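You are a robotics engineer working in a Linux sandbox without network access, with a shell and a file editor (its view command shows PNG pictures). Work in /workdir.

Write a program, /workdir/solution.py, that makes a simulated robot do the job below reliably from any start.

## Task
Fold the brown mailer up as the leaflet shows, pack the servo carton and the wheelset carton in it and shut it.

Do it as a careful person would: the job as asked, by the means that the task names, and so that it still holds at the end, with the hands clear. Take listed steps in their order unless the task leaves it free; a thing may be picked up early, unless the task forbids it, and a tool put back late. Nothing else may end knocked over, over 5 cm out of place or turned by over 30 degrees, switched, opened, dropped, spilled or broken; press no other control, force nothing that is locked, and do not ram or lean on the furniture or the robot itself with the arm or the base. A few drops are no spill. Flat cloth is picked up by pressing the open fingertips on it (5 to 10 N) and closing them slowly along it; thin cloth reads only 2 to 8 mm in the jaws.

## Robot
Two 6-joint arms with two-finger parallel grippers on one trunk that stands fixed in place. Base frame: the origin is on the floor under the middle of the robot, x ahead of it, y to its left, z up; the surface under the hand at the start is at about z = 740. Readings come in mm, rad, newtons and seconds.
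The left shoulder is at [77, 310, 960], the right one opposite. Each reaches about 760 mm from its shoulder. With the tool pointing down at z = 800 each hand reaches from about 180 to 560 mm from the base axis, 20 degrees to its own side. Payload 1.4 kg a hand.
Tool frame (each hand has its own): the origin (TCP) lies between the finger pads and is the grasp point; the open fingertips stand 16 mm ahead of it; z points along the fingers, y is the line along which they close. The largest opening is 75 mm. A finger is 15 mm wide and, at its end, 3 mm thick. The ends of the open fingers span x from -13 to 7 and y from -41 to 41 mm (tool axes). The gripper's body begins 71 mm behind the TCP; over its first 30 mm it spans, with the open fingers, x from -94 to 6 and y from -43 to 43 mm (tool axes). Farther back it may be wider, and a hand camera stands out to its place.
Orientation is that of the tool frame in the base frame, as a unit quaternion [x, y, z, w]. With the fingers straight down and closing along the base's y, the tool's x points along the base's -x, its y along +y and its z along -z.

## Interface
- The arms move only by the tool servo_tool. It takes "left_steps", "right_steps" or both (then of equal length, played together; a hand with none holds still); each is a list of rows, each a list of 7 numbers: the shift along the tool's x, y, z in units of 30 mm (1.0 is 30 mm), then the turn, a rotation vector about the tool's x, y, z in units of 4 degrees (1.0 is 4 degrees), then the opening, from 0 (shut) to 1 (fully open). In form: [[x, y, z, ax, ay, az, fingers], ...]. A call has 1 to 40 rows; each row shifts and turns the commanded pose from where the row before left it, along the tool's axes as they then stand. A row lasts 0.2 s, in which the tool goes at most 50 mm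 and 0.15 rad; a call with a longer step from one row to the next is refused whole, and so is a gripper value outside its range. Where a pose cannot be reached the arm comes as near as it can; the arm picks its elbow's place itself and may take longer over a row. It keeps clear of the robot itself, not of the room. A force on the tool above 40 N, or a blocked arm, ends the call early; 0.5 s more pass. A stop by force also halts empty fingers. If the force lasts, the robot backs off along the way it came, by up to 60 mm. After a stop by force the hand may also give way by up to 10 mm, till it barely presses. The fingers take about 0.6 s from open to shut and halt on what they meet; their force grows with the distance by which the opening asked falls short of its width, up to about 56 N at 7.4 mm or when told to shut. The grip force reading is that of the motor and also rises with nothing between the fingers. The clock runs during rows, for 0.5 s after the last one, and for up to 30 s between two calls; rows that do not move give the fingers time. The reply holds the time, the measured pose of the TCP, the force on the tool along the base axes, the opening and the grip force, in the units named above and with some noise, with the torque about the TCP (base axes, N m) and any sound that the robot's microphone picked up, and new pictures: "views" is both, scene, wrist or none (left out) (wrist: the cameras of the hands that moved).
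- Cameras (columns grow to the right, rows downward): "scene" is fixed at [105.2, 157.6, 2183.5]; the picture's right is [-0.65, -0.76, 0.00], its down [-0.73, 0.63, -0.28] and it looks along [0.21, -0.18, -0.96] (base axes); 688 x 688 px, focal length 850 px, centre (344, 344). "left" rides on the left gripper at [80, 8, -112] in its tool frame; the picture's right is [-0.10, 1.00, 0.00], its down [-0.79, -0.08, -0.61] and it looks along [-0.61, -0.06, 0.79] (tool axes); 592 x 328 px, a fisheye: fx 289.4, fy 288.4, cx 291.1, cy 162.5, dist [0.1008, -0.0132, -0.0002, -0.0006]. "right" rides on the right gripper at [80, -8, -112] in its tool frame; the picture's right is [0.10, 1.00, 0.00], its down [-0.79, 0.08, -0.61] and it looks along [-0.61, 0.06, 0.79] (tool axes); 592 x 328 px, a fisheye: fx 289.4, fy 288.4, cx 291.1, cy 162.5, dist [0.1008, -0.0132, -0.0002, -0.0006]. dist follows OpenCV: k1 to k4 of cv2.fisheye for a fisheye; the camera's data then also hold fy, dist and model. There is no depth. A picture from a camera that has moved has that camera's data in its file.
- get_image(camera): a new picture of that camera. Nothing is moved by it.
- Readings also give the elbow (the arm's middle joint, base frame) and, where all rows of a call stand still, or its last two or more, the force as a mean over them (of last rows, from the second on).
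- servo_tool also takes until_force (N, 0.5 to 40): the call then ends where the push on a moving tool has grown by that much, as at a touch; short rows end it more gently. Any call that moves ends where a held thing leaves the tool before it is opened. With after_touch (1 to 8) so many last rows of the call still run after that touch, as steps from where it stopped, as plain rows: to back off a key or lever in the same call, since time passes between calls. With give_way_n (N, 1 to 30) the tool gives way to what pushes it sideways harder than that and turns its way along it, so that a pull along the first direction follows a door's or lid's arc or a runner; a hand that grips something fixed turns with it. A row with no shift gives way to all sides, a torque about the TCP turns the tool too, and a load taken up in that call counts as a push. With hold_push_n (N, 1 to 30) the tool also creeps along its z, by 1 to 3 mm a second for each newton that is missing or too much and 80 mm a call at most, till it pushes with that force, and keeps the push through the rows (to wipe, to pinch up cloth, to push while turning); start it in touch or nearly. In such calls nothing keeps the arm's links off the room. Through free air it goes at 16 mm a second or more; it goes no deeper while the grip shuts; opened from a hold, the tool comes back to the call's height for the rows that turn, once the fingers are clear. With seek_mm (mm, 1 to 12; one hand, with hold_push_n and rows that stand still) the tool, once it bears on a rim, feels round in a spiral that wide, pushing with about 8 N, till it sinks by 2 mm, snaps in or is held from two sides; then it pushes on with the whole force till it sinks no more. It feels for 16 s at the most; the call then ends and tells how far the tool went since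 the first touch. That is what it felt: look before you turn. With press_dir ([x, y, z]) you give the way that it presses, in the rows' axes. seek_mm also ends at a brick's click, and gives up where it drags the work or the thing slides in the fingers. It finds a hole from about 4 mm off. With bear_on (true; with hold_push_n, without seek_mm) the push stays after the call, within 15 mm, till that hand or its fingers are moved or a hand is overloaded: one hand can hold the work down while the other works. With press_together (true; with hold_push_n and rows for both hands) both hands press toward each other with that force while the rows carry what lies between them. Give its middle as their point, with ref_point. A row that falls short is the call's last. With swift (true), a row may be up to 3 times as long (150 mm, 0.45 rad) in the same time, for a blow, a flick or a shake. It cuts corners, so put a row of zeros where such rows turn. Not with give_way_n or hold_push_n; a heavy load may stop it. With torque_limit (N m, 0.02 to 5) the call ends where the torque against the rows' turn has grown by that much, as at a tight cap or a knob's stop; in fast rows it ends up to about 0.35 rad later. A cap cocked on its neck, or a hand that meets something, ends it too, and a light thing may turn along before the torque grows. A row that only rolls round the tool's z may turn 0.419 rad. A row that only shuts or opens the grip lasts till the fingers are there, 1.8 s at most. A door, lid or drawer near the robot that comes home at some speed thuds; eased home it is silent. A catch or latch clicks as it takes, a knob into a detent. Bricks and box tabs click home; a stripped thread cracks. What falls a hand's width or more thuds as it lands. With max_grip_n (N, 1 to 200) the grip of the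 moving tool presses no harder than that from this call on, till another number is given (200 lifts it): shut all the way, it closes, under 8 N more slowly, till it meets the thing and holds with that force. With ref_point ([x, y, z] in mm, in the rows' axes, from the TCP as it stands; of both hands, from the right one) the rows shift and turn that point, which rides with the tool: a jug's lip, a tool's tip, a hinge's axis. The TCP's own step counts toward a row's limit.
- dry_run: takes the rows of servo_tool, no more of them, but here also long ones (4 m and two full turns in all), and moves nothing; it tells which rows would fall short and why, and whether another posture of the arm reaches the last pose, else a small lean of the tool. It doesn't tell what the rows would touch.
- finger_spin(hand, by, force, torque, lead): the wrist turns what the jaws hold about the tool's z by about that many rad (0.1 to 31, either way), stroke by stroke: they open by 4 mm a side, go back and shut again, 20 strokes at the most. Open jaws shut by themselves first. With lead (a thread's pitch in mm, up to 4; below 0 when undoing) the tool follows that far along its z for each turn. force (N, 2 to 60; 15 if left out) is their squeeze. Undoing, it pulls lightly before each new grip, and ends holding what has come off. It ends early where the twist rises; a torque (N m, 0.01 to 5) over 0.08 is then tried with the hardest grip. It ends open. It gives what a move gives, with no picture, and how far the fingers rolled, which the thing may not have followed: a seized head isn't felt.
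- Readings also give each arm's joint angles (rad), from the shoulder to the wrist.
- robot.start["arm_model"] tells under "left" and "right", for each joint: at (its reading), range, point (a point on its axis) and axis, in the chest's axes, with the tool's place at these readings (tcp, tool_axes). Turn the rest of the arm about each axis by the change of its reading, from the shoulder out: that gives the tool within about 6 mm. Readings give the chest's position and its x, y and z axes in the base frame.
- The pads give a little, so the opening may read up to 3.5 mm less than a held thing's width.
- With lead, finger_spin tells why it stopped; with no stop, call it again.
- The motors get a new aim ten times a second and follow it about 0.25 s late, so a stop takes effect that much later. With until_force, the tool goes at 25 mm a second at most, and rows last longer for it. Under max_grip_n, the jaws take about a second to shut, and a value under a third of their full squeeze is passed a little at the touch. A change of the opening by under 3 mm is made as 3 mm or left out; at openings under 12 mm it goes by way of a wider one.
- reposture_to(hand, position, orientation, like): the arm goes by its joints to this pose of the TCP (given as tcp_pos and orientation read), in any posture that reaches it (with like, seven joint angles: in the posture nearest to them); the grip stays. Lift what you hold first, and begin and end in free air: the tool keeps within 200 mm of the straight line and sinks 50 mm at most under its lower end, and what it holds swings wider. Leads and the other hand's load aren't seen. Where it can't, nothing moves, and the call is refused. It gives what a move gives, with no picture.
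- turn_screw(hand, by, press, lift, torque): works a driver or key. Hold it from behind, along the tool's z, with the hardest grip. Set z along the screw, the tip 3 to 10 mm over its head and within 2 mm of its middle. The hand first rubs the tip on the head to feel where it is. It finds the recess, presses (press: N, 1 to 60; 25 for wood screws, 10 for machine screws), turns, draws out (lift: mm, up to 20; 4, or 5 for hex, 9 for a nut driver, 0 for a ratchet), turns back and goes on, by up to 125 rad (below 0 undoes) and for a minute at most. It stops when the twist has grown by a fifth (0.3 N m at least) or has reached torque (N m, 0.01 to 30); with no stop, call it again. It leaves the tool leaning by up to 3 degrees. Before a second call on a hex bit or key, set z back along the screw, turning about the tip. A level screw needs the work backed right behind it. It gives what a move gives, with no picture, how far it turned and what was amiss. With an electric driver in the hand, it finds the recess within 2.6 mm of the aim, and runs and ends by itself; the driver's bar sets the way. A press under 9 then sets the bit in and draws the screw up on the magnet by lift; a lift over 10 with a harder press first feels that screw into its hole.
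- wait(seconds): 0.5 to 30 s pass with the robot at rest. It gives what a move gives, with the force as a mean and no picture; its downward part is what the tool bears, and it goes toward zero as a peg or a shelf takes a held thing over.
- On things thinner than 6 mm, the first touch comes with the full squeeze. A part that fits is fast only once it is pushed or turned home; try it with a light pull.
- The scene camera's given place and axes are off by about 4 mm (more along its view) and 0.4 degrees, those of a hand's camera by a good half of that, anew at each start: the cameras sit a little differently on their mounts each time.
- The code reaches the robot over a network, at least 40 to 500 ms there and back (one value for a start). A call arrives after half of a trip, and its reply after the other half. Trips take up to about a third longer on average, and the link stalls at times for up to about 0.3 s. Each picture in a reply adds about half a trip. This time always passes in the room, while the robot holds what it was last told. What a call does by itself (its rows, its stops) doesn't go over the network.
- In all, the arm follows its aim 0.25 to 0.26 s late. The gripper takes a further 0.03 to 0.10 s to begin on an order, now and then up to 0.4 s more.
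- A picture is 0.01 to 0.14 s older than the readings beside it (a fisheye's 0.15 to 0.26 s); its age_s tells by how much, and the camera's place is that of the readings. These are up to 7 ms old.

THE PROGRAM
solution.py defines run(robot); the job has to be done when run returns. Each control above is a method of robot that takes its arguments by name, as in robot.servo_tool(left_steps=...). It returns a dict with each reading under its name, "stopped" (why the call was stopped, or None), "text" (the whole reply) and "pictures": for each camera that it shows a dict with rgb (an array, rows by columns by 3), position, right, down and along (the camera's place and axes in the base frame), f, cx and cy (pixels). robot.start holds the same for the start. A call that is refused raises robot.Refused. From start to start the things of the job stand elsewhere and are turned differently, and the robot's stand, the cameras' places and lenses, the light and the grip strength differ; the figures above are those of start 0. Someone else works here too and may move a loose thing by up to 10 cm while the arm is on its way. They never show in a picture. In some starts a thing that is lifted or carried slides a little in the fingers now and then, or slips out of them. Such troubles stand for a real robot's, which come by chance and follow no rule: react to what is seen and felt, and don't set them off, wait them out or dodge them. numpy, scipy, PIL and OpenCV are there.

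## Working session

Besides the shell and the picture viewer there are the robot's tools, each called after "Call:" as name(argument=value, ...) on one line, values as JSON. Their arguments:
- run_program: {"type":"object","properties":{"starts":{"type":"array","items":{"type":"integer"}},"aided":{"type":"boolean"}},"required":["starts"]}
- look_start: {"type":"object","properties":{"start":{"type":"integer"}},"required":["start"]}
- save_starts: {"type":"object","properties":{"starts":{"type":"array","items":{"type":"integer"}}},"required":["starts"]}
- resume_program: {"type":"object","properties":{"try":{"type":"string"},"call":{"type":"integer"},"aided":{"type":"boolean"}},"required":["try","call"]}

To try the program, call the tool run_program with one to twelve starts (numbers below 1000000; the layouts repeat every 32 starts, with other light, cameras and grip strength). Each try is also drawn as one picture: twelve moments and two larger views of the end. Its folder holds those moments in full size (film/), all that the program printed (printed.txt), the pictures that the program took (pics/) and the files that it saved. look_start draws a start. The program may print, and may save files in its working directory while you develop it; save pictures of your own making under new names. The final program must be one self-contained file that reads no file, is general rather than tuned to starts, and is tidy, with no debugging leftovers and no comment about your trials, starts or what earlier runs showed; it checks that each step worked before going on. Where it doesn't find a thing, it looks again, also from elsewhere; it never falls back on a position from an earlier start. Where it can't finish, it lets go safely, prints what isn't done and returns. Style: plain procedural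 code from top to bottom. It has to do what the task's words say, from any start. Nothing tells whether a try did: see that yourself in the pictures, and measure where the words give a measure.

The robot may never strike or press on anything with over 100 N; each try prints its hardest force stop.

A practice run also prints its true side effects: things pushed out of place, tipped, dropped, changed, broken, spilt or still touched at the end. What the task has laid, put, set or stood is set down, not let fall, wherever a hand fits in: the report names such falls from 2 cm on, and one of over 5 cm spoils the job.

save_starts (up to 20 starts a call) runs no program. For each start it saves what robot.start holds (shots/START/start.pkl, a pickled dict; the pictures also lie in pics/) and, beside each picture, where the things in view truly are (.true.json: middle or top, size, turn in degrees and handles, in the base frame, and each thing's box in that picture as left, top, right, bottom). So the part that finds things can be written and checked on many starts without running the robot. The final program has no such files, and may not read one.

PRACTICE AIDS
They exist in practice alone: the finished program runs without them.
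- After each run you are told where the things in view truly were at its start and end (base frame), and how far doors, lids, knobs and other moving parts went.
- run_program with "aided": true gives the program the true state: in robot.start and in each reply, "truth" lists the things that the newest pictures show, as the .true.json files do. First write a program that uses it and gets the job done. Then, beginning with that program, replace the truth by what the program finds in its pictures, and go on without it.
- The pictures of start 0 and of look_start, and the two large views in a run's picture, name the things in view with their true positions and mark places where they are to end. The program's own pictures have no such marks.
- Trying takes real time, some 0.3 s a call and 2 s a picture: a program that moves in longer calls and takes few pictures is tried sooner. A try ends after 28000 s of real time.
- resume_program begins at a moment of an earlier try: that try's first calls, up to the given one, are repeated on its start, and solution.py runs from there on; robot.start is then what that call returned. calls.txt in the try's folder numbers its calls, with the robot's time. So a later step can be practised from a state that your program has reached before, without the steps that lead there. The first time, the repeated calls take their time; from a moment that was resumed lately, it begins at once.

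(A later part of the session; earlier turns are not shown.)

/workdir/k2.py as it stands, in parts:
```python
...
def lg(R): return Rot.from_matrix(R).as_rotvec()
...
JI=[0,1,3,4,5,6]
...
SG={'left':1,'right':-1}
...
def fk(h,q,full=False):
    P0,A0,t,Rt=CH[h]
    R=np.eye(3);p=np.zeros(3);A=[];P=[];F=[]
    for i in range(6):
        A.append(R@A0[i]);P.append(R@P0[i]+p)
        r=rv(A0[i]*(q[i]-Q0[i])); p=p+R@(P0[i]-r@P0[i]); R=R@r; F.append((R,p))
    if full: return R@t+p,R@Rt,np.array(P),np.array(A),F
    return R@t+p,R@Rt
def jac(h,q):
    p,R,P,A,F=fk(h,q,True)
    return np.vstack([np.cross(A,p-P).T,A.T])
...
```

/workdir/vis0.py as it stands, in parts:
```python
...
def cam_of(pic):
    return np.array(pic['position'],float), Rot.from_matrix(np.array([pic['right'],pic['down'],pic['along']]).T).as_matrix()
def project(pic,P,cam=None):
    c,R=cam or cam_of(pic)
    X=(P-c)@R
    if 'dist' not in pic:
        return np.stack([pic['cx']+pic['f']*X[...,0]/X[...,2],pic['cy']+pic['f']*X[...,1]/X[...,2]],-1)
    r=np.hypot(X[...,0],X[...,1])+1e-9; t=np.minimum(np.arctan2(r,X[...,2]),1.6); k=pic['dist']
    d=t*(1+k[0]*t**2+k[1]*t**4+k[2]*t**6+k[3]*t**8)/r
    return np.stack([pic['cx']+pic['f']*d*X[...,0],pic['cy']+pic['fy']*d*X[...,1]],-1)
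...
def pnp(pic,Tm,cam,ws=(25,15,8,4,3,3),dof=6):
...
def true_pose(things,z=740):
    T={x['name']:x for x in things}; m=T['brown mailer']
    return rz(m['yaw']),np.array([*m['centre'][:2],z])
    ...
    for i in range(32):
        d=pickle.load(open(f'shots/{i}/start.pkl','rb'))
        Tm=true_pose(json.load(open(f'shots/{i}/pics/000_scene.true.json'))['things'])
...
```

Call:
run_program(starts=[0,1,6,10], aided=true)

```text
start 0: the program ran to its end; ended at 290 s after 56 calls; force stops 0; side effects: none; picture: runs/004_start0/film.png
truly, at the start (base frame, mm): brown mailer middle [372.0, -31.0, 741.0], turned -121.0 degrees; servo carton middle [417.0, 243.0, 750.0], turned 26.0 degrees; brown mailer inside top [376.0, -33.0, 743.0], turned -121.0 degrees; wheelset carton middle [402.0, -308.0, 749.0], turned 2.0 degrees; brown mailer right inner wall middle [273.0, -196.0, 741.0], turned to 0.0 degrees (shut 90.0, open 0.0); brown mailer right lid wing middle [467.0, -206.0, 741.0], turned to 0.0 degrees (shut 90.0, open 0.0); brown mailer left front ear middle [355.0, 106.0, 741.0], turned to -0.0 degrees (shut 90.0, open 0.0); brown mailer right wall top middle [291.0, -166.0, 741.0], turned to 0.0 degrees (shut 90.0, open 0.0); brown mailer right back ear middle [389.0, -168.0, 741.0], turned to 0.0 degrees (shut 90.0, open 0.0); brown mailer left inner wall middle [471.0, 133.0, 741.0], turned to 0.0 degrees (shut 90.0, open 0.0)
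truly, at the end (base frame, mm): brown mailer middle [372.0, -31.0, 741.0], turned -121.0 degrees; servo carton middle [417.0, 243.0, 750.0], turned 26.0 degrees; brown mailer inside top [376.0, -33.0, 743.0], turned -121.0 degrees; wheelset carton middle [402.0, -308.0, 749.0], turned 2.0 degrees; brown mailer right inner wall middle [273.0, -196.0, 741.0], turned to 0.0 degrees (shut 90.0, open 0.0); brown mailer right wall top middle [291.0, -166.0, 741.0], turned to 0.0 degrees (shut 90.0, open 0.0); brown mailer right back ear middle [389.0, -168.0, 741.0], turned to 0.0 degrees (shut 90.0, open 0.0); brown mailer right outer wall middle [310.0, -135.0, 741.0], turned to -0.0 degrees (shut 90.0, open 0.0); brown mailer right lid wing middle [467.0, -206.0, 741.0], turned to 0.0 degrees (shut 90.0, open 0.0); brown mailer left front ear middle [355.0, 106.0, 741.0], turned to -0.0 degrees (shut 90.0, open 0.0); brown mailer right front ear middle [243.0, -81.0, 741.0], turned to -0.0 degrees (shut 90.0, open 0.0); brown mailer left inner wall middle [471.0, 133.0, 741.0], turned to 0.0 degrees (shut 90.0, open 0.0)
truly, parts that move: brown mailer right inner wall turns from 90 (shut) to 0 (open) degrees: 0 at the start, 0 to 0 on the way, 0 at the end; brown mailer right lid wing turns from 90 (shut) to 0 (open) degrees: 0 at the start, 0 to 0 on the way, 0 at the end; brown mailer left front ear turns from 90 (shut) to 0 (open) degrees: -0 at the start, -0 to -0 on the way, -0 at the end; brown mailer right wall top turns from 90 (shut) to 0 (open) degrees: 0 at the start, 0 to 0 on the way, 0 at the end; brown mailer right back ear turns from 90 (shut) to 0 (open) degrees: 0 at the start, 0 to 0 on the way, 0 at the end; brown mailer left inner wall turns from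 90 (shut) to 0 (open) degrees: 0 at the start, 0 to 0 on the way, 0 at the end; brown mailer right outer wall turns from 90 (shut) to 0 (open) degrees: -0 at the start, -0 to -0 on the way, -0 at the end; brown mailer right front ear turns from 90 (shut) to 0 (open) degrees: -0 at the start, -0 to -0 on the way, -0 at the end
 -8.24  36.   -17.73  15.22 -14.74  11.47] None
left 11 [ -7.22  29.82 -14.72  15.82 -15.72  11.29] None
left 21 [  4.01 -16.42   1.95  -3.57  10.55  -8.93] None
left 15 [ -5.78 -26.   -10.16   6.12 -17.97   8.7 ] None
left 20 [  3.51  25.36 -14.82  18.94  18.7   -9.61] None
left 16 [ -5.72 -30.49  30.19 -18.15 -13.81   5.97] None
left 22 [ -6.51 -21.14  14.14  -9.67  -8.26 -14.09] None
left 42 [  5.39  29.57 -15.49  11.79  13.38  10.39] None
left 52 [ -8.39  27.31 -10.48  10.7  -14.38 -16.77] None
left 24 [ 4.6  29.99  9.71 -7.83 15.48 11.28] None
left 37 [ -5.86 -22.75  12.38  -6.42 -14.05   8.76] None
left 39 [ -4.9   33.74 -23.56  15.02  15.52 -11.42] None
left 20 [ -3.52 -17.38   9.98  -7.92 -12.3   11.92] None
left 42 [ -5.8  -19.27   6.35   7.28 -10.92 -12.61] None
left 25 [  2.65  30.8  -12.2    7.5   11.15   9.45] None
left 14 [  3.8  -10.37  -7.04   1.87  13.55 -11.14] None
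left 46 [ -6.15  32.58   7.86  10.19 -20.36  10.6 ] None
left 19 [ -0.6   36.49 -23.95  14.8   16.35 -13.02] None
left 22 [ -6.08 -21.22 -12.93   4.81 -18.52   9.84] None
left 20 [  1.22 -27.13  21.99 -18.35  12.64   7.96] None
left 25 [  3.03  27.32 -18.71 -10.2  -13.78 -14.96] None
right 28 [ -1.8  -15.89  -1.66   5.84  17.01  -6.91] None
right 31 [ -4.29  27.21 -13.39 -13.98  -5.18  10.16] None
right 18 [ -5.03 -21.56  19.11 -15.02   4.71  12.89] None
right 9 [ -0.73 -14.68 -24.3   18.29  -8.96  10.4 ] None
right 43 [  6.3   31.22 -14.29  11.66  10.38 -10.73] None
right 17 [  6.4  -20.75  18.63 -16.28   9.11  11.3 ] None
right 31 [  6.56 -21.94  24.39 -20.75  -6.5   11.07] None
right 55 [-5.77 26.46 -8.25  5.88 -4.64 -5.44] None
right 17 [ 12.35  22.09 -13.49  17.65  20.79  -3.37] None
right 36 [ 10.17 -18.77  16.15 -14.14  16.32  17.34] None
right 10 [ -2.44 -18.63  17.7   -9.7   -7.12  12.02] None
right 7 [  6.47 -19.99  22.14  12.71  -2.32  -2.07] None
right 31 [  4.35 -19.33  16.23 -12.28  11.93  -7.76] None
right 6 [ -1.66 -27.01  29.11 -23.56  14.92  -3.64] None
right 50 [ -5.59  21.35 -17.65  21.22 -14.11  11.74] None
right 12 [  8.28 -21.67 -14.25  27.54  11.64  17.42] None
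right 24 [ -3.86 -25.06  21.42 -12.97  -9.54  -7.73] None
right 41 [  8.36  28.7  -18.72  -1.54  13.9   -7.96] None
right 23 [  9.21 -26.74  17.71 -14.62  12.1   16.68] None
right 9 [ -0.71  29.34 -18.74  15.44 -10.94  14.29] None
right 17 [ -2.14  -0.26 -15.43  -0.94   3.71  -8.09] None
right 19 [ 11.22  26.02 -19.8   23.84  -6.93  18.72] None
right 27 [ 8.03  9.32 18.29 -5.2   9.22 -3.96] None

start 1: the program ran to its end; ended at 341 s after 61 calls; force stops 0; side effects: none; picture: runs/004_start1/film.png
truly, at the start (base frame, mm): brown mailer middle [382.0, -14.0, 741.0], turned -117.0 degrees; servo carton middle [351.0, 222.0, 750.0], turned -100.0 degrees; brown mailer inside top [385.0, -16.0, 743.0], turned -117.0 degrees; wheelset carton middle [403.0, -405.0, 749.0], turned 73.0 degrees; brown mailer front wall middle [305.0, 25.0, 741.0], turned to 0.0 degrees (shut 90.0, open 0.0); brown mailer left front ear middle [356.0, 121.0, 741.0], turned to -0.0 degrees (shut 90.0, open 0.0); brown mailer right inner wall middle [293.0, -185.0, 741.0], turned to 0.0 degrees (shut 90.0, open 0.0); brown mailer right front ear middle [256.0, -72.0, 741.0], turned to -0.0 degrees (shut 90.0, open 0.0); brown mailer right wall top middle [310.0, -154.0, 741.0], turned to 0.0 degrees (shut 90.0, open 0.0); brown mailer right outer wall middle [326.0, -122.0, 741.0], turned to -0.0 degrees (shut 90.0, open 0.0); brown mailer left outer wall middle [437.0, 93.0, 741.0], turned to -0.0 degrees (shut 90.0, open 0.0); brown mailer right back ear middle [407.0, -150.0, 741.0], turned to 0.0 degrees (shut 90.0, open 0.0); brown mailer left wall top middle [454.0, 125.0, 741.0], turned to 0.0 degrees (shut 90.0, open 0.0); brown mailer back wall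 middle [459.0, -54.0, 741.0], turned to -0.0 degrees (shut 90.0, open 0.0); brown mailer left inner wall middle [470.0, 156.0, 741.0], turned to 0.0 degrees (shut 90.0, open 0.0); brown mailer left back ear middle [507.0, 43.0, 741.0], turned to 0.0 degrees (shut 90.0, open 0.0)
truly, at the end (base frame, mm): brown mailer middle [382.0, -14.0, 741.0], turned -117.0 degrees; servo carton middle [351.0, 222.0, 750.0], turned -100.0 degrees; brown mailer inside top [385.0, -16.0, 743.0], turned -117.0 degrees; wheelset carton middle [403.0, -405.0, 749.0], turned 73.0 degrees; brown mailer right inner wall middle [293.0, -185.0, 741.0], turned to 0.0 degrees (shut 90.0, open 0.0); brown mailer right wall top middle [310.0, -154.0, 741.0], turned to 0.0 degrees (shut 90.0, open 0.0); brown mailer right outer wall middle [326.0, -122.0, 741.0], turned to -0.0 degrees (shut 90.0, open 0.0); brown mailer right back ear middle [407.0, -150.0, 741.0], turned to 0.0 degrees (shut 90.0, open 0.0); brown mailer right lid wing middle [487.0, -183.0, 741.0], turned to 0.0 degrees (shut 90.0, open 0.0); brown mailer left front ear middle [356.0, 121.0, 741.0], turned to -0.0 degrees (shut 90.0, open 0.0); brown mailer right front ear middle [256.0, -72.0, 741.0], turned to -0.0 degrees (shut 90.0, open 0.0); brown mailer left inner wall middle [470.0, 156.0, 741.0], turned to 0.0 degrees (shut 90.0, open 0.0)
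truly, parts that move: brown mailer front wall turns from 90 (shut) to 0 (open) degrees: 0 at the start, 0 to 0 on the way, 0 at the end; brown mailer left front ear turns from 90 (shut) to 0 (open) degrees: -0 at the start, -0 to -0 on the way, -0 at the end; brown mailer right inner wall turns from 90 (shut) to 0 (open) degrees: 0 at the start, 0 to 0 on the way, 0 at the end; brown mailer right front ear turns from 90 (shut) to 0 (open) degrees: -0 at the start, -0 to -0 on the way, -0 at the end; brown mailer right wall top turns from 90 (shut) to 0 (open) degrees: 0 at the start, 0 to 0 on the way, 0 at the end; brown mailer right outer wall turns from 90 (shut) to 0 (open) degrees: -0 at the start, -0 to -0 on the way, -0 at the end; brown mailer left outer wall turns from 90 (shut) to 0 (open) degrees: -0 at the start, -0 to -0 on the way, -0 at the end; brown mailer right back ear turns from 90 (shut) to 0 (open) degrees: 0 at the start, 0 to 0 on the way, 0 at the end
3.1   11.33 -11.09 -14.12] None
left 11 [  4.53 -26.35  24.97 -15.68   7.17  10.22] None
left 55 [ -4.81  25.7  -16.21  20.92   8.18 -15.76] None
left 15 [ -4.57 -18.19  15.14  -7.41  -8.49   8.52] None
left 10 [  6.66 -26.02  23.94 -13.5   12.78 -10.25] None
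left 27 [  6.45  25.64 -10.99   8.12  12.38  13.91] None
left 23 [  3.62  29.36 -18.75  15.9  -13.47  13.36] None
left 14 [ -3.47  23.44 -11.19  12.18  -8.01  11.38] None
left 58 [  3.68 -23.64  17.49  -8.07  11.6  -11.18] None
left 20 [ -5.99 -15.65  -8.12   0.66  -9.54   6.76] None
left 25 [ 4.25 25.24 -8.78  9.79  3.09  7.56] None
left 43 [ -6.19  21.25  -5.08   6.94  -8.52 -12.8 ] None
left 11 [  4.46 -24.16  23.33 -15.16   7.64 -14.29] None
left 20 [  6.75  30.19 -19.1   16.68  10.92  13.31] None
left 41 [ -6.79  18.38  -3.75   7.97 -14.16   8.19] None
left 16 [  5.87 -18.41  17.16 -20.73  10.09 -15.75] None
left 25 [  5.52 -25.39  21.55 -14.53   8.95   8.59] None
left 21 [ -6.05 -29.42  20.9  -14.79 -17.08 -14.45] None
left 18 [  4.64  26.89 -14.72   7.31  12.01  11.55] None
left 46 [  6.96 -17.82  -9.48   4.45  16.07 -13.58] None
left 27 [  6.03  23.32 -18.71 -10.2  -10.78  11.04] None
right 22 [ -6.72 -17.33  13.06  12.08 -12.8    6.18] None
right 10 [ -4.46 -21.75  19.78 -11.2   11.44  -5.34] None
right 46 [  9.5    5.25 -11.81 -11.3   14.63  -8.62] None
right 15 [ -7.15  30.47 -15.37  10.73  -6.7    6.87] None
right 31 [  2.05 -18.92   0.41   0.27 -11.92   7.39] None
right 18 [-10.2   26.52 -12.3   12.86   8.69 -13.53] None
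right 19 [  8.17  22.97 -12.39  16.11   6.52 -12.75] None
right 12 [  9.74  19.9  -15.18  18.64  10.77   9.42] None
right 45 [ -3.59 -17.95  16.28  19.6   -6.85  12.57] None
right 64 [  6.42 -21.25  15.71  -8.66  13.9  -12.45] None
right 55 [ -6.25 -24.39  18.57  -8.4  -10.44  10.56] None
right 51 [ -2.97 -13.28 -12.17  10.56   9.13 -10.53] None
right 52 [ -7.64  26.44 -14.15  17.29 -11.43   9.32] None
right 13 [ -1.12  23.63 -15.11  20.41 -12.74   3.65] None
right 65 [ -5.62 -19.67   0.25  -0.49  11.4   -8.2 ] None
right 42 [ -7.22  27.13 -14.82  16.86 -11.82   6.5 ] None
right 14 [  5.39   3.65  13.91  -8.53   7.76 -10.35] None
right 16 [ -6.14  26.62 -18.58  22.34  -4.43  10.42] None
right 20 [ -4.48 -21.98  13.25  -7.78  11.5   -9.08] None
right 24 [  4.53  31.43 -23.67  22.78   8.77 -10.72] None
right 38 [  8.48 -24.93  19.08 -10.39  10.87   6.95] None
right 28 [ -9.36  22.01 -20.13  23.36 -14.95   8.92] None
right 25 [ 10.03  16.32  16.29 -10.2   10.22  -7.96] None

start 6: the program ran to its end; ended at 258 s after 51 calls; force stops 0; side effects: none; picture: runs/004_start6/film.png
truly, at the start (base frame, mm): brown mailer middle [398.0, -159.0, 741.0], turned -86.0 degrees; servo carton middle [473.0, 222.0, 750.0], turned -18.0 degrees; brown mailer inside top [402.0, -159.0, 743.0], turned -86.0 degrees; wheelset carton middle [434.0, -493.0, 749.0], turned -25.0 degrees; brown mailer left front ear middle [306.0, -56.0, 741.0], turned to -0.0 degrees (shut 90.0, open 0.0); brown mailer left inner wall middle [386.0, 32.0, 741.0], turned to 0.0 degrees (shut 90.0, open 0.0); brown mailer left wall top middle [388.0, -3.0, 741.0], turned to 0.0 degrees (shut 90.0, open 0.0); brown mailer left outer wall middle [390.0, -39.0, 741.0], turned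 to -0.0 degrees (shut 90.0, open 0.0); brown mailer front wall middle [312.0, -165.0, 741.0], turned to 0.0 degrees (shut 90.0, open 0.0); brown mailer left back ear middle [476.0, -45.0, 741.0], turned to 0.0 degrees (shut 90.0, open 0.0); brown mailer back wall middle [485.0, -154.0, 741.0], turned to -0.0 degrees (shut 90.0, open 0.0); brown mailer left lid wing middle [563.0, -48.0, 741.0], turned to 0.0 degrees (shut 90.0, open 0.0); brown mailer right inner wall middle [411.0, -351.0, 741.0], turned to 0.0 degrees (shut 90.0, open 0.0); brown mailer right front ear middle [320.0, -274.0, 741.0], turned to -0.0 degrees (shut 90.0, open 0.0); brown mailer right wall top middle [408.0, -316.0, 741.0], turned to 0.0 degrees (shut 90.0, open 0.0); brown mailer right outer wall middle [406.0, -280.0, 741.0], turned to -0.0 degrees (shut 90.0, open 0.0)
truly, at the end (base frame, mm): brown mailer middle [398.0, -159.0, 741.0], turned -86.0 degrees; servo carton middle [473.0, 222.0, 750.0], turned -18.0 degrees; brown mailer inside top [402.0, -159.0, 743.0], turned -86.0 degrees; wheelset carton middle [434.0, -493.0, 749.0], turned -25.0 degrees; brown mailer right inner wall middle [411.0, -351.0, 741.0], turned to 0.0 degrees (shut 90.0, open 0.0); brown mailer right front ear middle [320.0, -274.0, 741.0], turned to -0.0 degrees (shut 90.0, open 0.0); brown mailer right wall top middle [408.0, -316.0, 741.0], turned to 0.0 degrees (shut 90.0, open 0.0); brown mailer right outer wall middle [406.0, -280.0, 741.0], turned to -0.0 degrees (shut 90.0, open 0.0); brown mailer front wall middle [312.0, -165.0, 741.0], turned to 0.0 degrees (shut 90.0, open 0.0); brown mailer right back ear middle [490.0, -262.0, 741.0], turned to 0.0 degrees (shut 90.0, open 0.0); brown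 mailer back wall middle [485.0, -154.0, 741.0], turned to -0.0 degrees (shut 90.0, open 0.0); brown mailer right lid wing middle [576.0, -249.0, 741.0], turned to 0.0 degrees (shut 90.0, open 0.0)
truly, parts that move: brown mailer left front ear turns from 90 (shut) to 0 (open) degrees: -0 at the start, -0 to -0 on the way, -0 at the end; brown mailer left inner wall turns from 90 (shut) to 0 (open) degrees: 0 at the start, 0 to 0 on the way, 0 at the end; brown mailer left wall top turns from 90 (shut) to 0 (open) degrees: 0 at the start, 0 to 0 on the way, 0 at the end; brown mailer left outer wall turns from 90 (shut) to 0 (open) degrees: -0 at the start, -0 to -0 on the way, -0 at the end; brown mailer front wall turns from 90 (shut) to 0 (open) degrees: 0 at the start, 0 to 0 on the way, 0 at the end; brown mailer left back ear turns from 90 (shut) to 0 (open) degrees: 0 at the start, 0 to 0 on the way, 0 at the end; brown mailer back wall turns from 90 (shut) to 0 (open) degrees: -0 at the start, -0 to -0 on the way, -0 at the end; brown mailer left lid wing turns from 90 (shut) to 0 (open) degrees: 0 at the start, 0 to 0 on the way, 0 at the end
  -3.63  10.61   7.64  10.46] None
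left 29 [ -9.42   0.24 -33.17  16.95  -5.27 -12.93] None
left 18 [  7.09  32.2  -15.87  19.86  11.57 -13.31] None
left 31 [  7.16 -25.62  24.44 -13.04  12.02  11.08] None
left 25 [  5.9   33.42 -18.29  15.    -4.77  12.96] None
left 49 [ -7.59  32.7    2.18  -3.22  -6.17 -12.49] None
left 11 [  1.76  24.65 -16.54  20.63  16.72   9.67] None
left 25 [ -6.27 -26.13  16.79 -13.15  -9.32   9.2 ] None
left 28 [  4.77   2.45  -6.36  11.38  11.93 -14.95] None
left 6 [  5.43  36.5  -26.54  18.03   9.15  13.6 ] None
left 17 [ 1.18 21.21 15.03 -6.13 16.98  9.17] None
left 16 [ -5.45 -10.69 -10.63   2.7  -10.44 -13.09] None
left 17 [  6.9   -8.69 -20.09   9.8    3.79 -14.31] None
left 17 [  5.91  35.23 -19.57  17.08  14.53   9.89] None
left 18 [ -5.96 -24.34  13.47  -8.37  -5.38  -9.47] None
left 14 [ -5.96  30.27   0.08 -23.28  13.17  12.84] None
left 20 [  4.87  28.26  -4.89   8.33 -12.47  11.24] None
left 14 [ -5.46  31.68 -15.42  15.86  -8.56  10.74] None
left 15 [  8.65 -24.66  17.22  -9.92  12.23   9.69] None
left 16 [  5.2   31.38 -15.89  14.85  11.34  11.39] None
left 25 [  5.03  11.32  -9.71 -10.2   -6.78 -14.96] None
right 19 [ -5.35 -14.66 -17.21  18.57 -14.06  -8.54] None
right 43 [ -7.08 -23.79  20.84 -17.34  10.52  -9.35] None
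right 47 [ -1.17  27.3  -14.21  12.14 -10.96  18.09] None
right 12 [ -5.85 -13.89   6.91  -5.03 -18.92  -8.13] None
right 13 [  8.97 -26.09  26.4  -19.05   7.13  12.21] None
right 9 [  5.8  -13.93   9.2  -15.69  10.75  -9.43] None
right 19 [  6.2   27.1  -16.36  15.85   9.34  -8.67] None
right 11 [ -6.97  17.63  -9.55  12.95 -11.28 -10.13] None
right 16 [ -0.47 -16.63   7.46 -12.09  13.77   9.12] None
right 9 [ -8.55  24.69  14.34   6.6  -13.53  11.26] None
right 29 [ -8.88  28.44 -17.3   14.67   6.53 -13.14] None
right 40 [  6.23 -16.52  11.36 -17.18  13.66  11.48] None
right 17 [ -3.92  26.36 -15.74  12.66 -12.97  14.91] None
right 29 [  4.26  25.32 -16.55  12.62  10.77 -10.4 ] None
right 13 [  7.51   4.95   3.78 -12.54 -11.58 -11.56] None
right 33 [ -3.5  -17.14  22.4  -21.01 -12.4    9.45] None
right 32 [  6.54 -11.36   1.24  -9.63  15.69 -10.36] None
right 21 [ -4.39  26.86 -15.31 -15.81 -10.08  13.45] None
right 32 [  3.83 -15.43  12.1  -16.37  14.68  -9.26] None
right 12 [ -1.27  12.96 -15.93 -12.12 -12.86  12.01] None
right 22 [ -9.39  25.05 -14.45   9.56 -15.14   5.2 ] None
right 38 [  7.87 -23.12  21.3    5.34  10.82  17.1 ] None
right 26 [  3.03  23.32 -14.71 -16.2    3.22 -15.96] None

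start 10: the program ran to its end; ended at 277 s after 55 calls; force stops 0; side effects: none; picture: runs/004_start10/film.png
truly, at the start (base frame, mm): brown mailer middle [396.0, -86.0, 741.0], turned -64.0 degrees; servo carton middle [446.0, 223.0, 750.0], turned -5.0 degrees; brown mailer inside top [399.0, -84.0, 743.0], turned -64.0 degrees; wheelset carton middle [441.0, -359.0, 749.0], turned 142.0 degrees; brown mailer left wall top middle [327.0, 55.0, 741.0], turned to 0.0 degrees (shut 90.0, open 0.0); brown mailer left inner wall middle [311.0, 87.0, 741.0], turned to 0.0 degrees (shut 90.0, open 0.0); brown mailer left front ear middle [271.0, -25.0, 741.0], turned to -0.0 degrees (shut 90.0, open 0.0); brown mailer left outer wall middle [342.0, 23.0, 741.0], turned to -0.0 degrees (shut 90.0, open 0.0); brown mailer right front ear middle [367.0, -221.0, 741.0], turned to -0.0 degrees (shut 90.0, open 0.0); brown mailer left back ear middle [424.0, 49.0, 741.0], turned to 0.0 degrees (shut 90.0, open 0.0); brown mailer front wall middle [318.0, -124.0, 741.0], turned to 0.0 degrees (shut 90.0, open 0.0); brown mailer right outer wall middle [449.0, -195.0, 741.0], turned to -0.0 degrees (shut 90.0, open 0.0); brown mailer right wall top middle [464.0, -227.0, 741.0], turned to 0.0 degrees (shut 90.0, open 0.0); brown mailer right inner wall middle [480.0, -258.0, 741.0], turned to 0.0 degrees (shut 90.0, open 0.0); brown mailer back wall middle [473.0, -48.0, 741.0], turned to -0.0 degrees (shut 90.0, open 0.0); brown mailer left lid wing middle [505.0, 80.0, 741.0], turned to 0.0 degrees (shut 90.0, open 0.0)
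truly, at the end (base frame, mm): brown mailer middle [396.0, -86.0, 741.0], turned -64.0 degrees; servo carton middle [446.0, 223.0, 750.0], turned -5.0 degrees; brown mailer inside top [399.0, -84.0, 743.0], turned -64.0 degrees; wheelset carton middle [441.0, -359.0, 749.0], turned 142.0 degrees; brown mailer right front ear middle [367.0, -221.0, 741.0], turned to -0.0 degrees (shut 90.0, open 0.0); brown mailer right inner wall middle [480.0, -258.0, 741.0], turned to 0.0 degrees (shut 90.0, open 0.0); brown mailer right wall top middle [464.0, -227.0, 741.0], turned to 0.0 degrees (shut 90.0, open 0.0); brown mailer right outer wall middle [449.0, -195.0, 741.0], turned to -0.0 degrees (shut 90.0, open 0.0); brown mailer front wall middle [318.0, -124.0, 741.0], turned to 0.0 degrees (shut 90.0, open 0.0); brown mailer left inner wall middle [311.0, 87.0, 741.0], turned to 0.0 degrees (shut 90.0, open 0.0)
truly, parts that move: brown mailer left wall top turns from 90 (shut) to 0 (open) degrees: 0 at the start, 0 to 0 on the way, 0 at the end; brown mailer left inner wall turns from 90 (shut) to 0 (open) degrees: 0 at the start, 0 to 0 on the way, 0 at the end; brown mailer left front ear turns from 90 (shut) to 0 (open) degrees: -0 at the start, -0 to -0 on the way, -0 at the end; brown mailer left outer wall turns from 90 (shut) to 0 (open) degrees: -0 at the start, -0 to -0 on the way, -0 at the end; brown mailer right front ear turns from 90 (shut) to 0 (open) degrees: -0 at the start, -0 to -0 on the way, -0 at the end; brown mailer left back ear turns from 90 (shut) to 0 (open) degrees: 0 at the start, 0 to 0 on the way, 0 at the end; brown mailer front wall turns from 90 (shut) to 0 (open) degrees: 0 at the start, 0 to 0 on the way, 0 at the end; brown mailer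 right outer wall turns from 90 (shut) to 0 (open) degrees: -0 at the start, -0 to -0 on the way, -0 at the end
None
left 15 [ 5.08 19.57  0.75  4.57 11.52  7.19] None
left 17 [  6.28 -29.52  26.9  -14.4   13.39 -11.27] None
left 41 [ -5.44 -25.34  22.4   -3.96  -8.91  -5.55] None
left 19 [ 4.87 22.86 -6.1  11.65 19.22  9.77] None
left 25 [ -3.83 -21.97  15.17 -10.78 -12.76 -12.22] None
left 33 [ 6.03 29.8  -9.44  5.49 15.66  9.11] None
left 30 [-2.87 21.88 -9.43 16.39 -9.29 -6.35] None
left 27 [ -5.96 -29.34  32.26 -18.99  -9.6   10.58] None
left 45 [ 8.06 25.45 -5.78  9.13 11.29 15.14] None
left 21 [  8.14 -21.79  14.99  -4.65 -12.34  10.18] None
left 20 [  7.92  18.03  12.79   2.19 -11.49  -5.38] None
left 47 [ 8.45 25.86  0.47 -1.48 15.92 -5.62] None
left 38 [ -5.62 -22.49  18.46  -7.87 -10.58   9.66] None
left 19 [ 7.44 30.04 10.03 -9.31 14.48 -7.96] None
left 27 [  9.44  33.49 -18.12  11.61 -11.03   9.14] None
left 12 [  9.4  -24.72  22.54 -14.53  14.61   0.19] None
left 39 [-1.97 31.62 -8.46 11.89 16.73 -3.82] None
left 35 [  7.23 -26.56  21.31 -12.25 -11.2   14.72] None
left 20 [ -1.31 -23.48  10.54   6.68  13.02  10.55] None
left 8 [ 3.03 28.19 -4.26  4.23  4.23 12.75] None
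left 17 [ -2.51  32.46 -14.83  11.72 -15.54  -4.55] None
left 29 [  6.03   8.32  -4.71 -14.2   14.22  -7.96] None
right 44 [ -4.59 -25.71  18.47   3.75  -8.16  -6.59] None
right 12 [ 4.45 25.28 -7.55  8.37 14.93  5.29] None
right 12 [ -4.71  23.61  15.75 -10.97  15.94  -1.48] None
right 54 [ -9.37 -19.39   5.25  -3.2  -14.45   9.54] None
right 16 [-0.81 23.89 -8.79  9.33  7.2   8.32] None
right 11 [ 6.44 21.34 -9.9  13.05  6.8  11.65] None
right 12 [  3.   -22.35  24.25 -11.41 -10.25   9.44] None
right 37 [ -8.37  27.08 -15.12  11.96   7.3   -9.3 ] None
right 7 [ 3.45  1.16 26.02 -3.85  8.9   9.74] None
right 19 [  5.71 -21.02  -3.89  11.8   15.    -5.22] None
right 18 [ -9.14 -23.8   25.85 -14.93 -10.38 -14.54] None
right 8 [  0.15  23.87  -3.11 -12.79 -10.61   0.53] None
right 45 [  2.28 -27.36  24.17  -9.56   3.38   8.31] None
right 10 [ -4.83  27.43 -11.18   5.98 -13.88  -5.77] None
right 21 [  5.82  24.8  -12.69  12.42   9.55  -4.87] None
right 24 [ -4.92 -26.99  28.93 -14.03 -11.89  12.87] None
right 15 [ 4.34 21.59 -4.82  5.61  9.83  4.67] None
right 17 [ -7.02 -30.73  28.58 -16.76 -17.76  -8.13] None
right 24 [  6.88  16.6  -16.13  15.65   9.25  -5.83] None
right 20 [ -4.05 -32.32  36.68 -23.75  -7.53  -5.73] None
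right 46 [ -3.43   9.17 -13.35  13.72 -13.7   14.44] None
right 15 [ 7.16 20.23 -3.1   4.13  9.31 13.59] None
right 25 [ -0.97  22.32 -23.71  -2.2   -4.78 -10.96] None
```

```bash
ls /workdir/runs
```

```text
003_start0
004_start0
004_start1
004_start10
004_start6
```

```bash
cd /workdir; cat > cal0.py <<'E'
from k2 import *
import vis0,pickle,sys
from scipy.optimize import least_squares
D={}
for st in (0,1,6,10):
    start,log=pickle.load(open(f'runs/004_start{st}/log.pkl','rb'))
    Tm=vis0.true_pose(start['truth'])
    for h in SG:
        L=[]
        for r in log:
            if r['hand']!=h or h not in r.get('pictures',{}): continue
            pic=r['pictures'][h]; c0=vis0.cam_of(pic)
            cam,good,res,scale,H=vis0.pnp(pic,Tm,c0,ws=(40,30,25,15,8,4,3,3))
            q=np.array(r[h+'_joint angles'])[JI]
            p=np.array(r[h+'_tcp_pos']);R=Rot.from_quat(r[h+'_orientation']).as_matrix()
            if good.sum()>120: L.append(dict(q=q,qc=r['q'],dq=r['q']-r['qprev'],p=p,R=R,c0=c0,cam=cam,H=H,pm=Tm[1],n=good.sum(),F=r.get(h+'_mean force'),tq=r[h+'_torque']))
        D[st,h]=L
        print(st,h,len(L),np.mean([l['n'] for l in L]),np.mean([l['R'].T@(l['c0'][0]-l['p']) for l in L],0),np.degrees(np.mean([lg(l['R'].T@l['c0'][1]) for l in L],0)), np.std([fk(h,l['q'])[0]-l['p'] for l in L],0),np.mean([fk(h,l['q'])[0]-l['p'] for l in L],0))
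pickle.dump(D,open('cal0.pkl','wb'))
E
python3 cal0.py
cat > cal1.py <<'E'
from k2 import *
import pickle
D=pickle.load(open('cal0.pkl','rb'))
def grav(h,q):
    p,R,P,A,F=fk(h,q,True)
    coms=[(1,(P[1]+P[2])/2,1.47),(2,(P[2]+P[3])/2,.98),(3,(P[3]+P[4])/2,.47),(4,(P[4]+P[5])/2,.4),(5,p+R@[-40,0,-90],.6)]
    return np.array([sum(np.cross((c-P[j])/1000,[0,0,-9.81*m])@A[j] for i,c,m in coms if i>=j) for j in range(6)])
def cols(h,l,names):
    q=l['q'];p,R,P,A,F=fk(h,q,True);pm=l['pm']
    tw=lambda a,pt:np.r_[np.cross(a,pm-pt),a]
    J=np.array([tw(A[i],P[i]) for i in range(6)]).T
    g=grav(h,q)
    C={'off':(J,.04),'base':(np.array([np.r_[e,0,0,0] for e in np.eye(3)]+[tw(e,P[0])*.004 for e in np.eye(3)]).T,2.),
       'cam':(np.array([np.r_[e,0,0,0] for e in R.T]+[tw(e,l['c0'][0])*.002 for e in R.T]).T,2.),
       'sag':((J*g)[:,1:5],.01),'lashg':((J*np.tanh(g/.1))[:,1:],.01),'lashv':(J*np.sign(l['qc']-q),.01),'gain':(J*(q-np.array([0,.5,1.5,.7,1.57,0])),.02),
       'sin':(np.hstack([J*np.sin(q),J*np.cos(q)]),.01),'sin2':(np.hstack([J*np.sin(2*q),J*np.cos(2*q)]),.01),
       'link':(np.array([np.r_[e,0,0,0] for i in range(1,5) for e in F[i][0].T]).T,1.),
       'tilt':(np.array([tw(e,P[i+1]) for i in range(0,5) for e in F[i][0].T]).T,.005)}
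    return np.hstack([C[n][0]*C[n][1] for n in names]),[(n,C[n][0].shape[1],C[n][1]) for n in names]
def obs(l):
    dR=l['cam'][1]@l['c0'][1].T
    return np.r_[l['cam'][0]+dR@(l['pm']-l['c0'][0])-l['pm'],lg(dR)]
if __name__=='__main__':
  for names in (['off','base','cam'],['off','base','cam','sag'],['off','base','cam','lashg'],['off','base','cam','lashv'],['off','base','cam','gain'],['off','base','cam','sin'],['off','base','cam','sin2'],['off','base','cam','link'],['off','base','cam','tilt'],['off','base','cam','sag','lashg','lashv','gain']):
    E=[]
    for (st,h),L in D.items():
        As=[cols(h,l,names)[0] for l in L]; ys=[obs(l) for l in L]
        Ws=[np.linalg.inv(np.linalg.inv(l['H'])*1.0+np.diag([.5]*3+[.003]*3)**2) for l in L]
        Hs=[A.T@W@A for A,W in zip(As,Ws)];bs=[A.T@W@y for A,W,y in zip(As,Ws,ys)]
        H=sum(Hs)+np.eye(As[0].shape[1]);b=sum(bs)
        for i,l in enumerate(L):
            x=np.linalg.solve(H-Hs[i],b-bs[i]); e=ys[i]-As[i]@x
            E.append(np.r_[e[:3]+np.cross(e[3:],l['p']-l['pm']),np.degrees(e[3:])])
        if len(names)==7:
            x=np.linalg.solve(H,b);k=0;s=''
            for n,m,sc in cols(h,L[0],names)[1]:
                s+=f' {n} {np.round(x[k:k+m]*sc*(1000 if sc<1 else 1)).astype(int)}';k+=m
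            print(st,h,s)
    print(names,1.48*np.median(np.abs(E),0),np.std(E,0))
E
python3 cal1.py
```

```text
0 left 22 160.9090909090909 [  79.28    7.59 -112.05] [-28.45 -31.38  91.85] [0.37 0.32 0.22] [ 0.04 -0.06  0.04]
0 right 22 161.27272727272728 [  79.77   -7.64 -111.81] [-30.57 -27.76  81.19] [0.31 0.25 0.27] [-0.09 -0.02 -0.12]
1 left 21 162.42857142857142 [  79.47    7.57 -112.07] [-28.44 -31.36  91.79] [0.27 0.23 0.28] [-0.06  0.   -0.02]
1 right 19 162.57894736842104 [  79.67   -7.72 -111.81] [-30.58 -27.73  81.09] [0.25 0.23 0.3 ] [ 0.09 -0.04 -0.  ]
6 left 22 176.95454545454547 [  79.28    8.03 -112.02] [-28.44 -31.38  91.77] [0.31 0.3  0.37] [-0.08 -0.09  0.04]
6 right 22 166.6818181818182 [  79.15   -7.97 -111.76] [-30.56 -27.73  81.08] [0.3  0.24 0.29] [-0.04  0.03 -0.07]
10 left 19 150.78947368421052 [  79.2     7.86 -111.96] [-28.4  -31.33  91.81] [0.25 0.27 0.28] [ 0.04  0.05 -0.  ]
10 right 17 150.11764705882354 [  79.75   -7.85 -111.75] [-30.6  -27.72  81.14] [0.29 0.24 0.25] [-0.07 -0.07 -0.03]
['off', 'base', 'cam'] [1.02 1.23 0.84 0.26 0.23 0.23] [1.04 1.16 0.77 0.22 0.25 0.24]
['off', 'base', 'cam', 'sag'] [0.97 1.16 0.69 0.24 0.21 0.21] [1.01 1.15 0.75 0.22 0.22 0.23]
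['off', 'base', 'cam', 'lashg'] [1.02 1.18 0.75 0.24 0.19 0.22] [1.02 1.13 0.72 0.21 0.21 0.23]
['off', 'base', 'cam', 'lashv'] [0.74 0.64 0.64 0.21 0.17 0.13] [0.79 0.9  0.63 0.18 0.21 0.14]
['off', 'base', 'cam', 'gain'] [0.98 1.1  0.73 0.25 0.2  0.25] [0.99 1.13 0.75 0.22 0.21 0.22]
['off', 'base', 'cam', 'sin'] [1.   1.16 0.73 0.25 0.2  0.21] [0.97 1.13 0.73 0.22 0.21 0.22]
['off', 'base', 'cam', 'sin2'] [0.98 1.12 0.79 0.24 0.18 0.22] [0.98 1.17 0.74 0.23 0.2  0.23]
['off', 'base', 'cam', 'link'] [0.99 1.2  0.76 0.26 0.23 0.24] [1.03 1.16 0.74 0.22 0.25 0.24]
['off', 'base', 'cam', 'tilt'] [1.08 1.15 0.82 0.25 0.21 0.23] [1.07 1.24 0.75 0.22 0.24 0.23]
0 left  off [  3  10 -13  15   0 -13] base [ 2  0 -1  2 -4  0] cam [-3 -1  0 -1  0  0] sag [ 1  1 -2 -1] lashg [ 1 -1  3  1  1] lashv [-2 -2 -1 -1 -1 -3] gain [-6  1  3 -6  1  1]
0 right  off [ -8  15  15   1 -23  41] base [ 4 -2  1 -1 -1  0] cam [-1  1 -3 -1  2  0] sag [-2 -1  7 -1] lashg [ 1  1  1  2 -4] lashv [-3 -1  0 -1 -2 -1] gain [-1  9 -8 -3 -1 -1]
1 left  off [ -1   7   4 -31   3 -36] base [-1 -3  0  1 -4  0] cam [-4  1 -2  2 -2  0] sag [-1  4 -3  0] lashg [0 0 4 3 1] lashv [-2 -2 -1  0 -1 -1] gain [-3  8  0 -6  2  0]
1 right  off [ -6   9 -10  31 -35 -95] base [10  0  1 -2 -2  0] cam [-4  1  2  0 -1 -1] sag [ 1  0 10  1] lashg [ 1 -1  1  2 -4] lashv [-3 -1  0 -1 -2 -1] gain [-10  -2   8  10   5   0]
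6 left  off [  4  20 -25  49  29   0] base [ 3  0  1  1 -1  0] cam [ 1  1 -2  1  0  0] sag [ 0 -1  7 -5] lashg [ 1 -2 16 -1  1] lashv [-3 -1  0 -1 -1 -2] gain [-6  6  8  3 -5  0]
6 right  off [ -7 -10  10 -40 -31  12] base [-6 -3  1  0 -3  0] cam [ 0  1  0  2 -2  0] sag [1 1 1 0] lashg [-1  1  3  4  9] lashv [-3 -1 -1 -2 -1 -1] gain [ 7  5 -2 -7  2 -1]
10 left  off [ -5 -16   5  -4  -1  78] base [ 0  2  0  2 -1  0] cam [ 0  0 -1  0  1  0] sag [ 2 -1  3 -1] lashg [-1  0  8 -1 -2] lashv [-3 -1  0 -1 -1 -2] gain [-2 -4  2 -1 -2  0]
10 right  off [ -4   3   9  -4 -35 -27] base [ 0 -2  0 -1 -4  0] cam [0 0 0 0 0 0] sag [ 1 -2  0  1] lashg [0 1 2 2 2] lashv [-2 -1 -1  0  0 -1] gain [-9  1  1 -7  0  0]
['off', 'base', 'cam', 'sag', 'lashg', 'lashv', 'gain'] [0.64 0.69 0.54 0.19 0.15 0.13] [0.73 0.87 0.61 0.19 0.18 0.16]
```

```bash
cd /workdir; cat > fr.py <<'E'
from k2 import *
import pickle
from cal1 import grav
np.set_printoptions(precision=1)
X=[];Y=[];T=[];G=[]
for st in (0,1,6,10):
    start,log=pickle.load(open(f'runs/004_start{st}/log.pkl','rb'))
    for h in SG:
        x=[];y=[]
        for r in log:
            if r['hand']!=h: continue
            q=np.array(r[h+'_joint angles'])[JI];dq=r['q']-r['qprev']
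            if np.abs(dq).min()<.05: continue
            x.append(np.r_[np.sign(dq),1]);y.append((q-r['q'])*1000)
            J=jac(h,q);T.append(J[:3].T@np.array(r[h+'_mean force'])/1000+J[3:].T@np.array(r[h+'_torque']));G.append(grav(h,q))
        X+=x;Y+=y;x=np.array(x);y=np.array(y)
        print(st,h,len(x),np.array([np.linalg.lstsq(x[:,[j,6]],y[:,j],rcond=None)[0] for j in range(6)]).T.ravel())
X=np.array(X);Y=np.array(Y);T=np.array(T);G=np.array(G)
B=np.linalg.lstsq(X,Y,rcond=None)[0];print(B.T,np.std(Y-X@B,0))
np.set_printoptions(precision=2)
B=np.linalg.lstsq(X,T,rcond=None)[0];print(B.T,np.std(T-X@B,0))
B=np.linalg.lstsq(Y/1000,T,rcond=None)[0];print(B.T,np.std(T-Y@B/1000,0))
for j in range(6):
    A=np.c_[X[:,j],X[:,j]*np.abs(G[:,j]),G[:,j],X[:,6]]; b=np.linalg.lstsq(A,Y[:,j],rcond=None)[0];print(j,b,np.std(Y[:,j]-A@b),np.abs(G[:,j]).mean())
E
python3 fr.py
```

```text
0 left 11 [ -4.4 -24.3 -13.7 -10.1 -15.1 -10.7  -0.8   3.1  -0.8   0.9  -1.4  -1.7]
0 right 9 [ -6.4 -22.7 -15.7 -15.2 -13.  -10.5   3.6   1.6   2.5   2.3   2.6   4.5]
1 left 13 [ -4.8 -24.2 -16.   -9.  -10.9 -11.2   0.3  -0.5   6.   -2.7  -0.3  -0.9]
1 right 14 [ -7.8 -22.5 -14.8 -12.4 -10.1  -9.1   1.3   1.5  -1.    5.    0.1  -0.4]
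6 left 10 [ -4.4 -24.2 -10.2 -12.2 -11.2 -11.7   0.7   3.9  -0.4   0.5   2.4  -1.1]
6 right 10 [ -5.8 -22.2 -16.1 -13.7 -12.8 -10.6   0.9   4.1   0.7  -2.   -1.3   2. ]
10 left 13 [ -5.  -24.2 -14.3 -12.3 -13.2  -9.2   1.9  -0.9   7.   -1.    1.8   2.3]
10 right 14 [ -5.4 -24.3 -17.1 -10.1  -9.9  -8.6  -1.8  -1.4   4.8  -0.   -1.4   0. ]
[[ -5.5   0.1  -1.3  -1.4  -0.3   0.1   0.3]
 [  0.1 -21.5   0.9  -2.   -0.   -0.2   0.9]
 [  1.1   0.3 -14.5   0.4  -1.5  -1.3   2.6]
 [ -0.4   0.4   1.7 -11.2   0.9   1.    0.6]
 [ -0.3  -0.6   0.4   0.4 -11.6   0.2   0.3]
 [ -0.    0.9   0.2  -0.8  -0.7 -10.2   0.4]] [2.5 4.7 7.3 5.7 3.5 3.2]
[[-0.15  0.02  0.18  0.04 -0.05  0.01 -0.09]
 [ 0.07 -0.15 -0.73  0.12 -0.08 -0.01  0.34]
 [ 0.08  0.65 -1.25  0.22 -0.07 -0.    0.31]
 [ 0.05  0.7  -0.74  0.2  -0.04  0.02  0.31]
 [ 0.03  0.03  0.   -0.03 -0.06  0.04  0.  ]
 [-0.02 -0.01 -0.09 -0.04  0.   -0.06  0.01]] [0.58 0.33 0.34 0.41 0.17 0.23]
[[ 17.56  -3.83 -22.57 -11.83   7.64   1.44]
 [  2.48  -6.48  33.75   5.25   0.32  -1.57]
 [  5.27 -54.72  41.97   0.21  -2.17  -2.88]
 [  3.67 -48.77  25.13   3.7   -1.74  -1.97]
 [ -7.18  -0.41   2.76   3.66   6.71  -3.96]
 [  7.44   1.05   7.04   2.99  -2.87   4.25]] [0.56 0.43 0.61 0.52 0.17 0.23]
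0 [-5.36  0.    0.    0.39] 2.701326595237973 0.0
1 [-10.65  -1.36   0.3   -0.38] 4.244208797985947 9.69752214474663
2 [-12.01  -0.63  -0.49   5.01] 7.384002966151178 4.675797164665906
3 [ -8.13 -11.55   1.97  -1.51] 5.227869455878891 0.3140945745788597
4 [-10.23  -1.78  17.76   0.8 ] 2.8404876061092734 0.10896038021643431
5 [-10.25  25.38  16.15   0.53] 3.3441245778985564 0.005137120433355357
```

```bash
cd /workdir; cat > tab.py <<'E'
from vis0 import *
ims=[]
for i in range(32):
    pic=pickle.load(open(f'shots/{i}/start.pkl','rb'))['pictures']['scene']
    y,x=np.meshgrid(np.arange(600,-600,-4.),np.arange(950,150,-4.))
    uv=project(pic,np.stack([x,y,x*0+740],-1)).astype('f4')
    im=cv2.remap(pic['rgb'][...,::-1].copy(),uv[...,0],uv[...,1],cv2.INTER_LINEAR)
    for X in (300,500,700): cv2.line(im,(0,(950-X)//4),(300,(950-X)//4),(0,0,255),1)
    cv2.line(im,(150,0),(150,200),(0,0,255),1)
    cv2.putText(im,str(i),(3,15),0,.6,(255,255,255),2)
    ims.append(im)
ims+=[im*0]*3
cv2.imwrite('v/a.png',np.vstack([np.hstack(ims[r*5:r*5+5]) for r in range(7)]))
E
python3 tab.py
```

```text
(no output)
```

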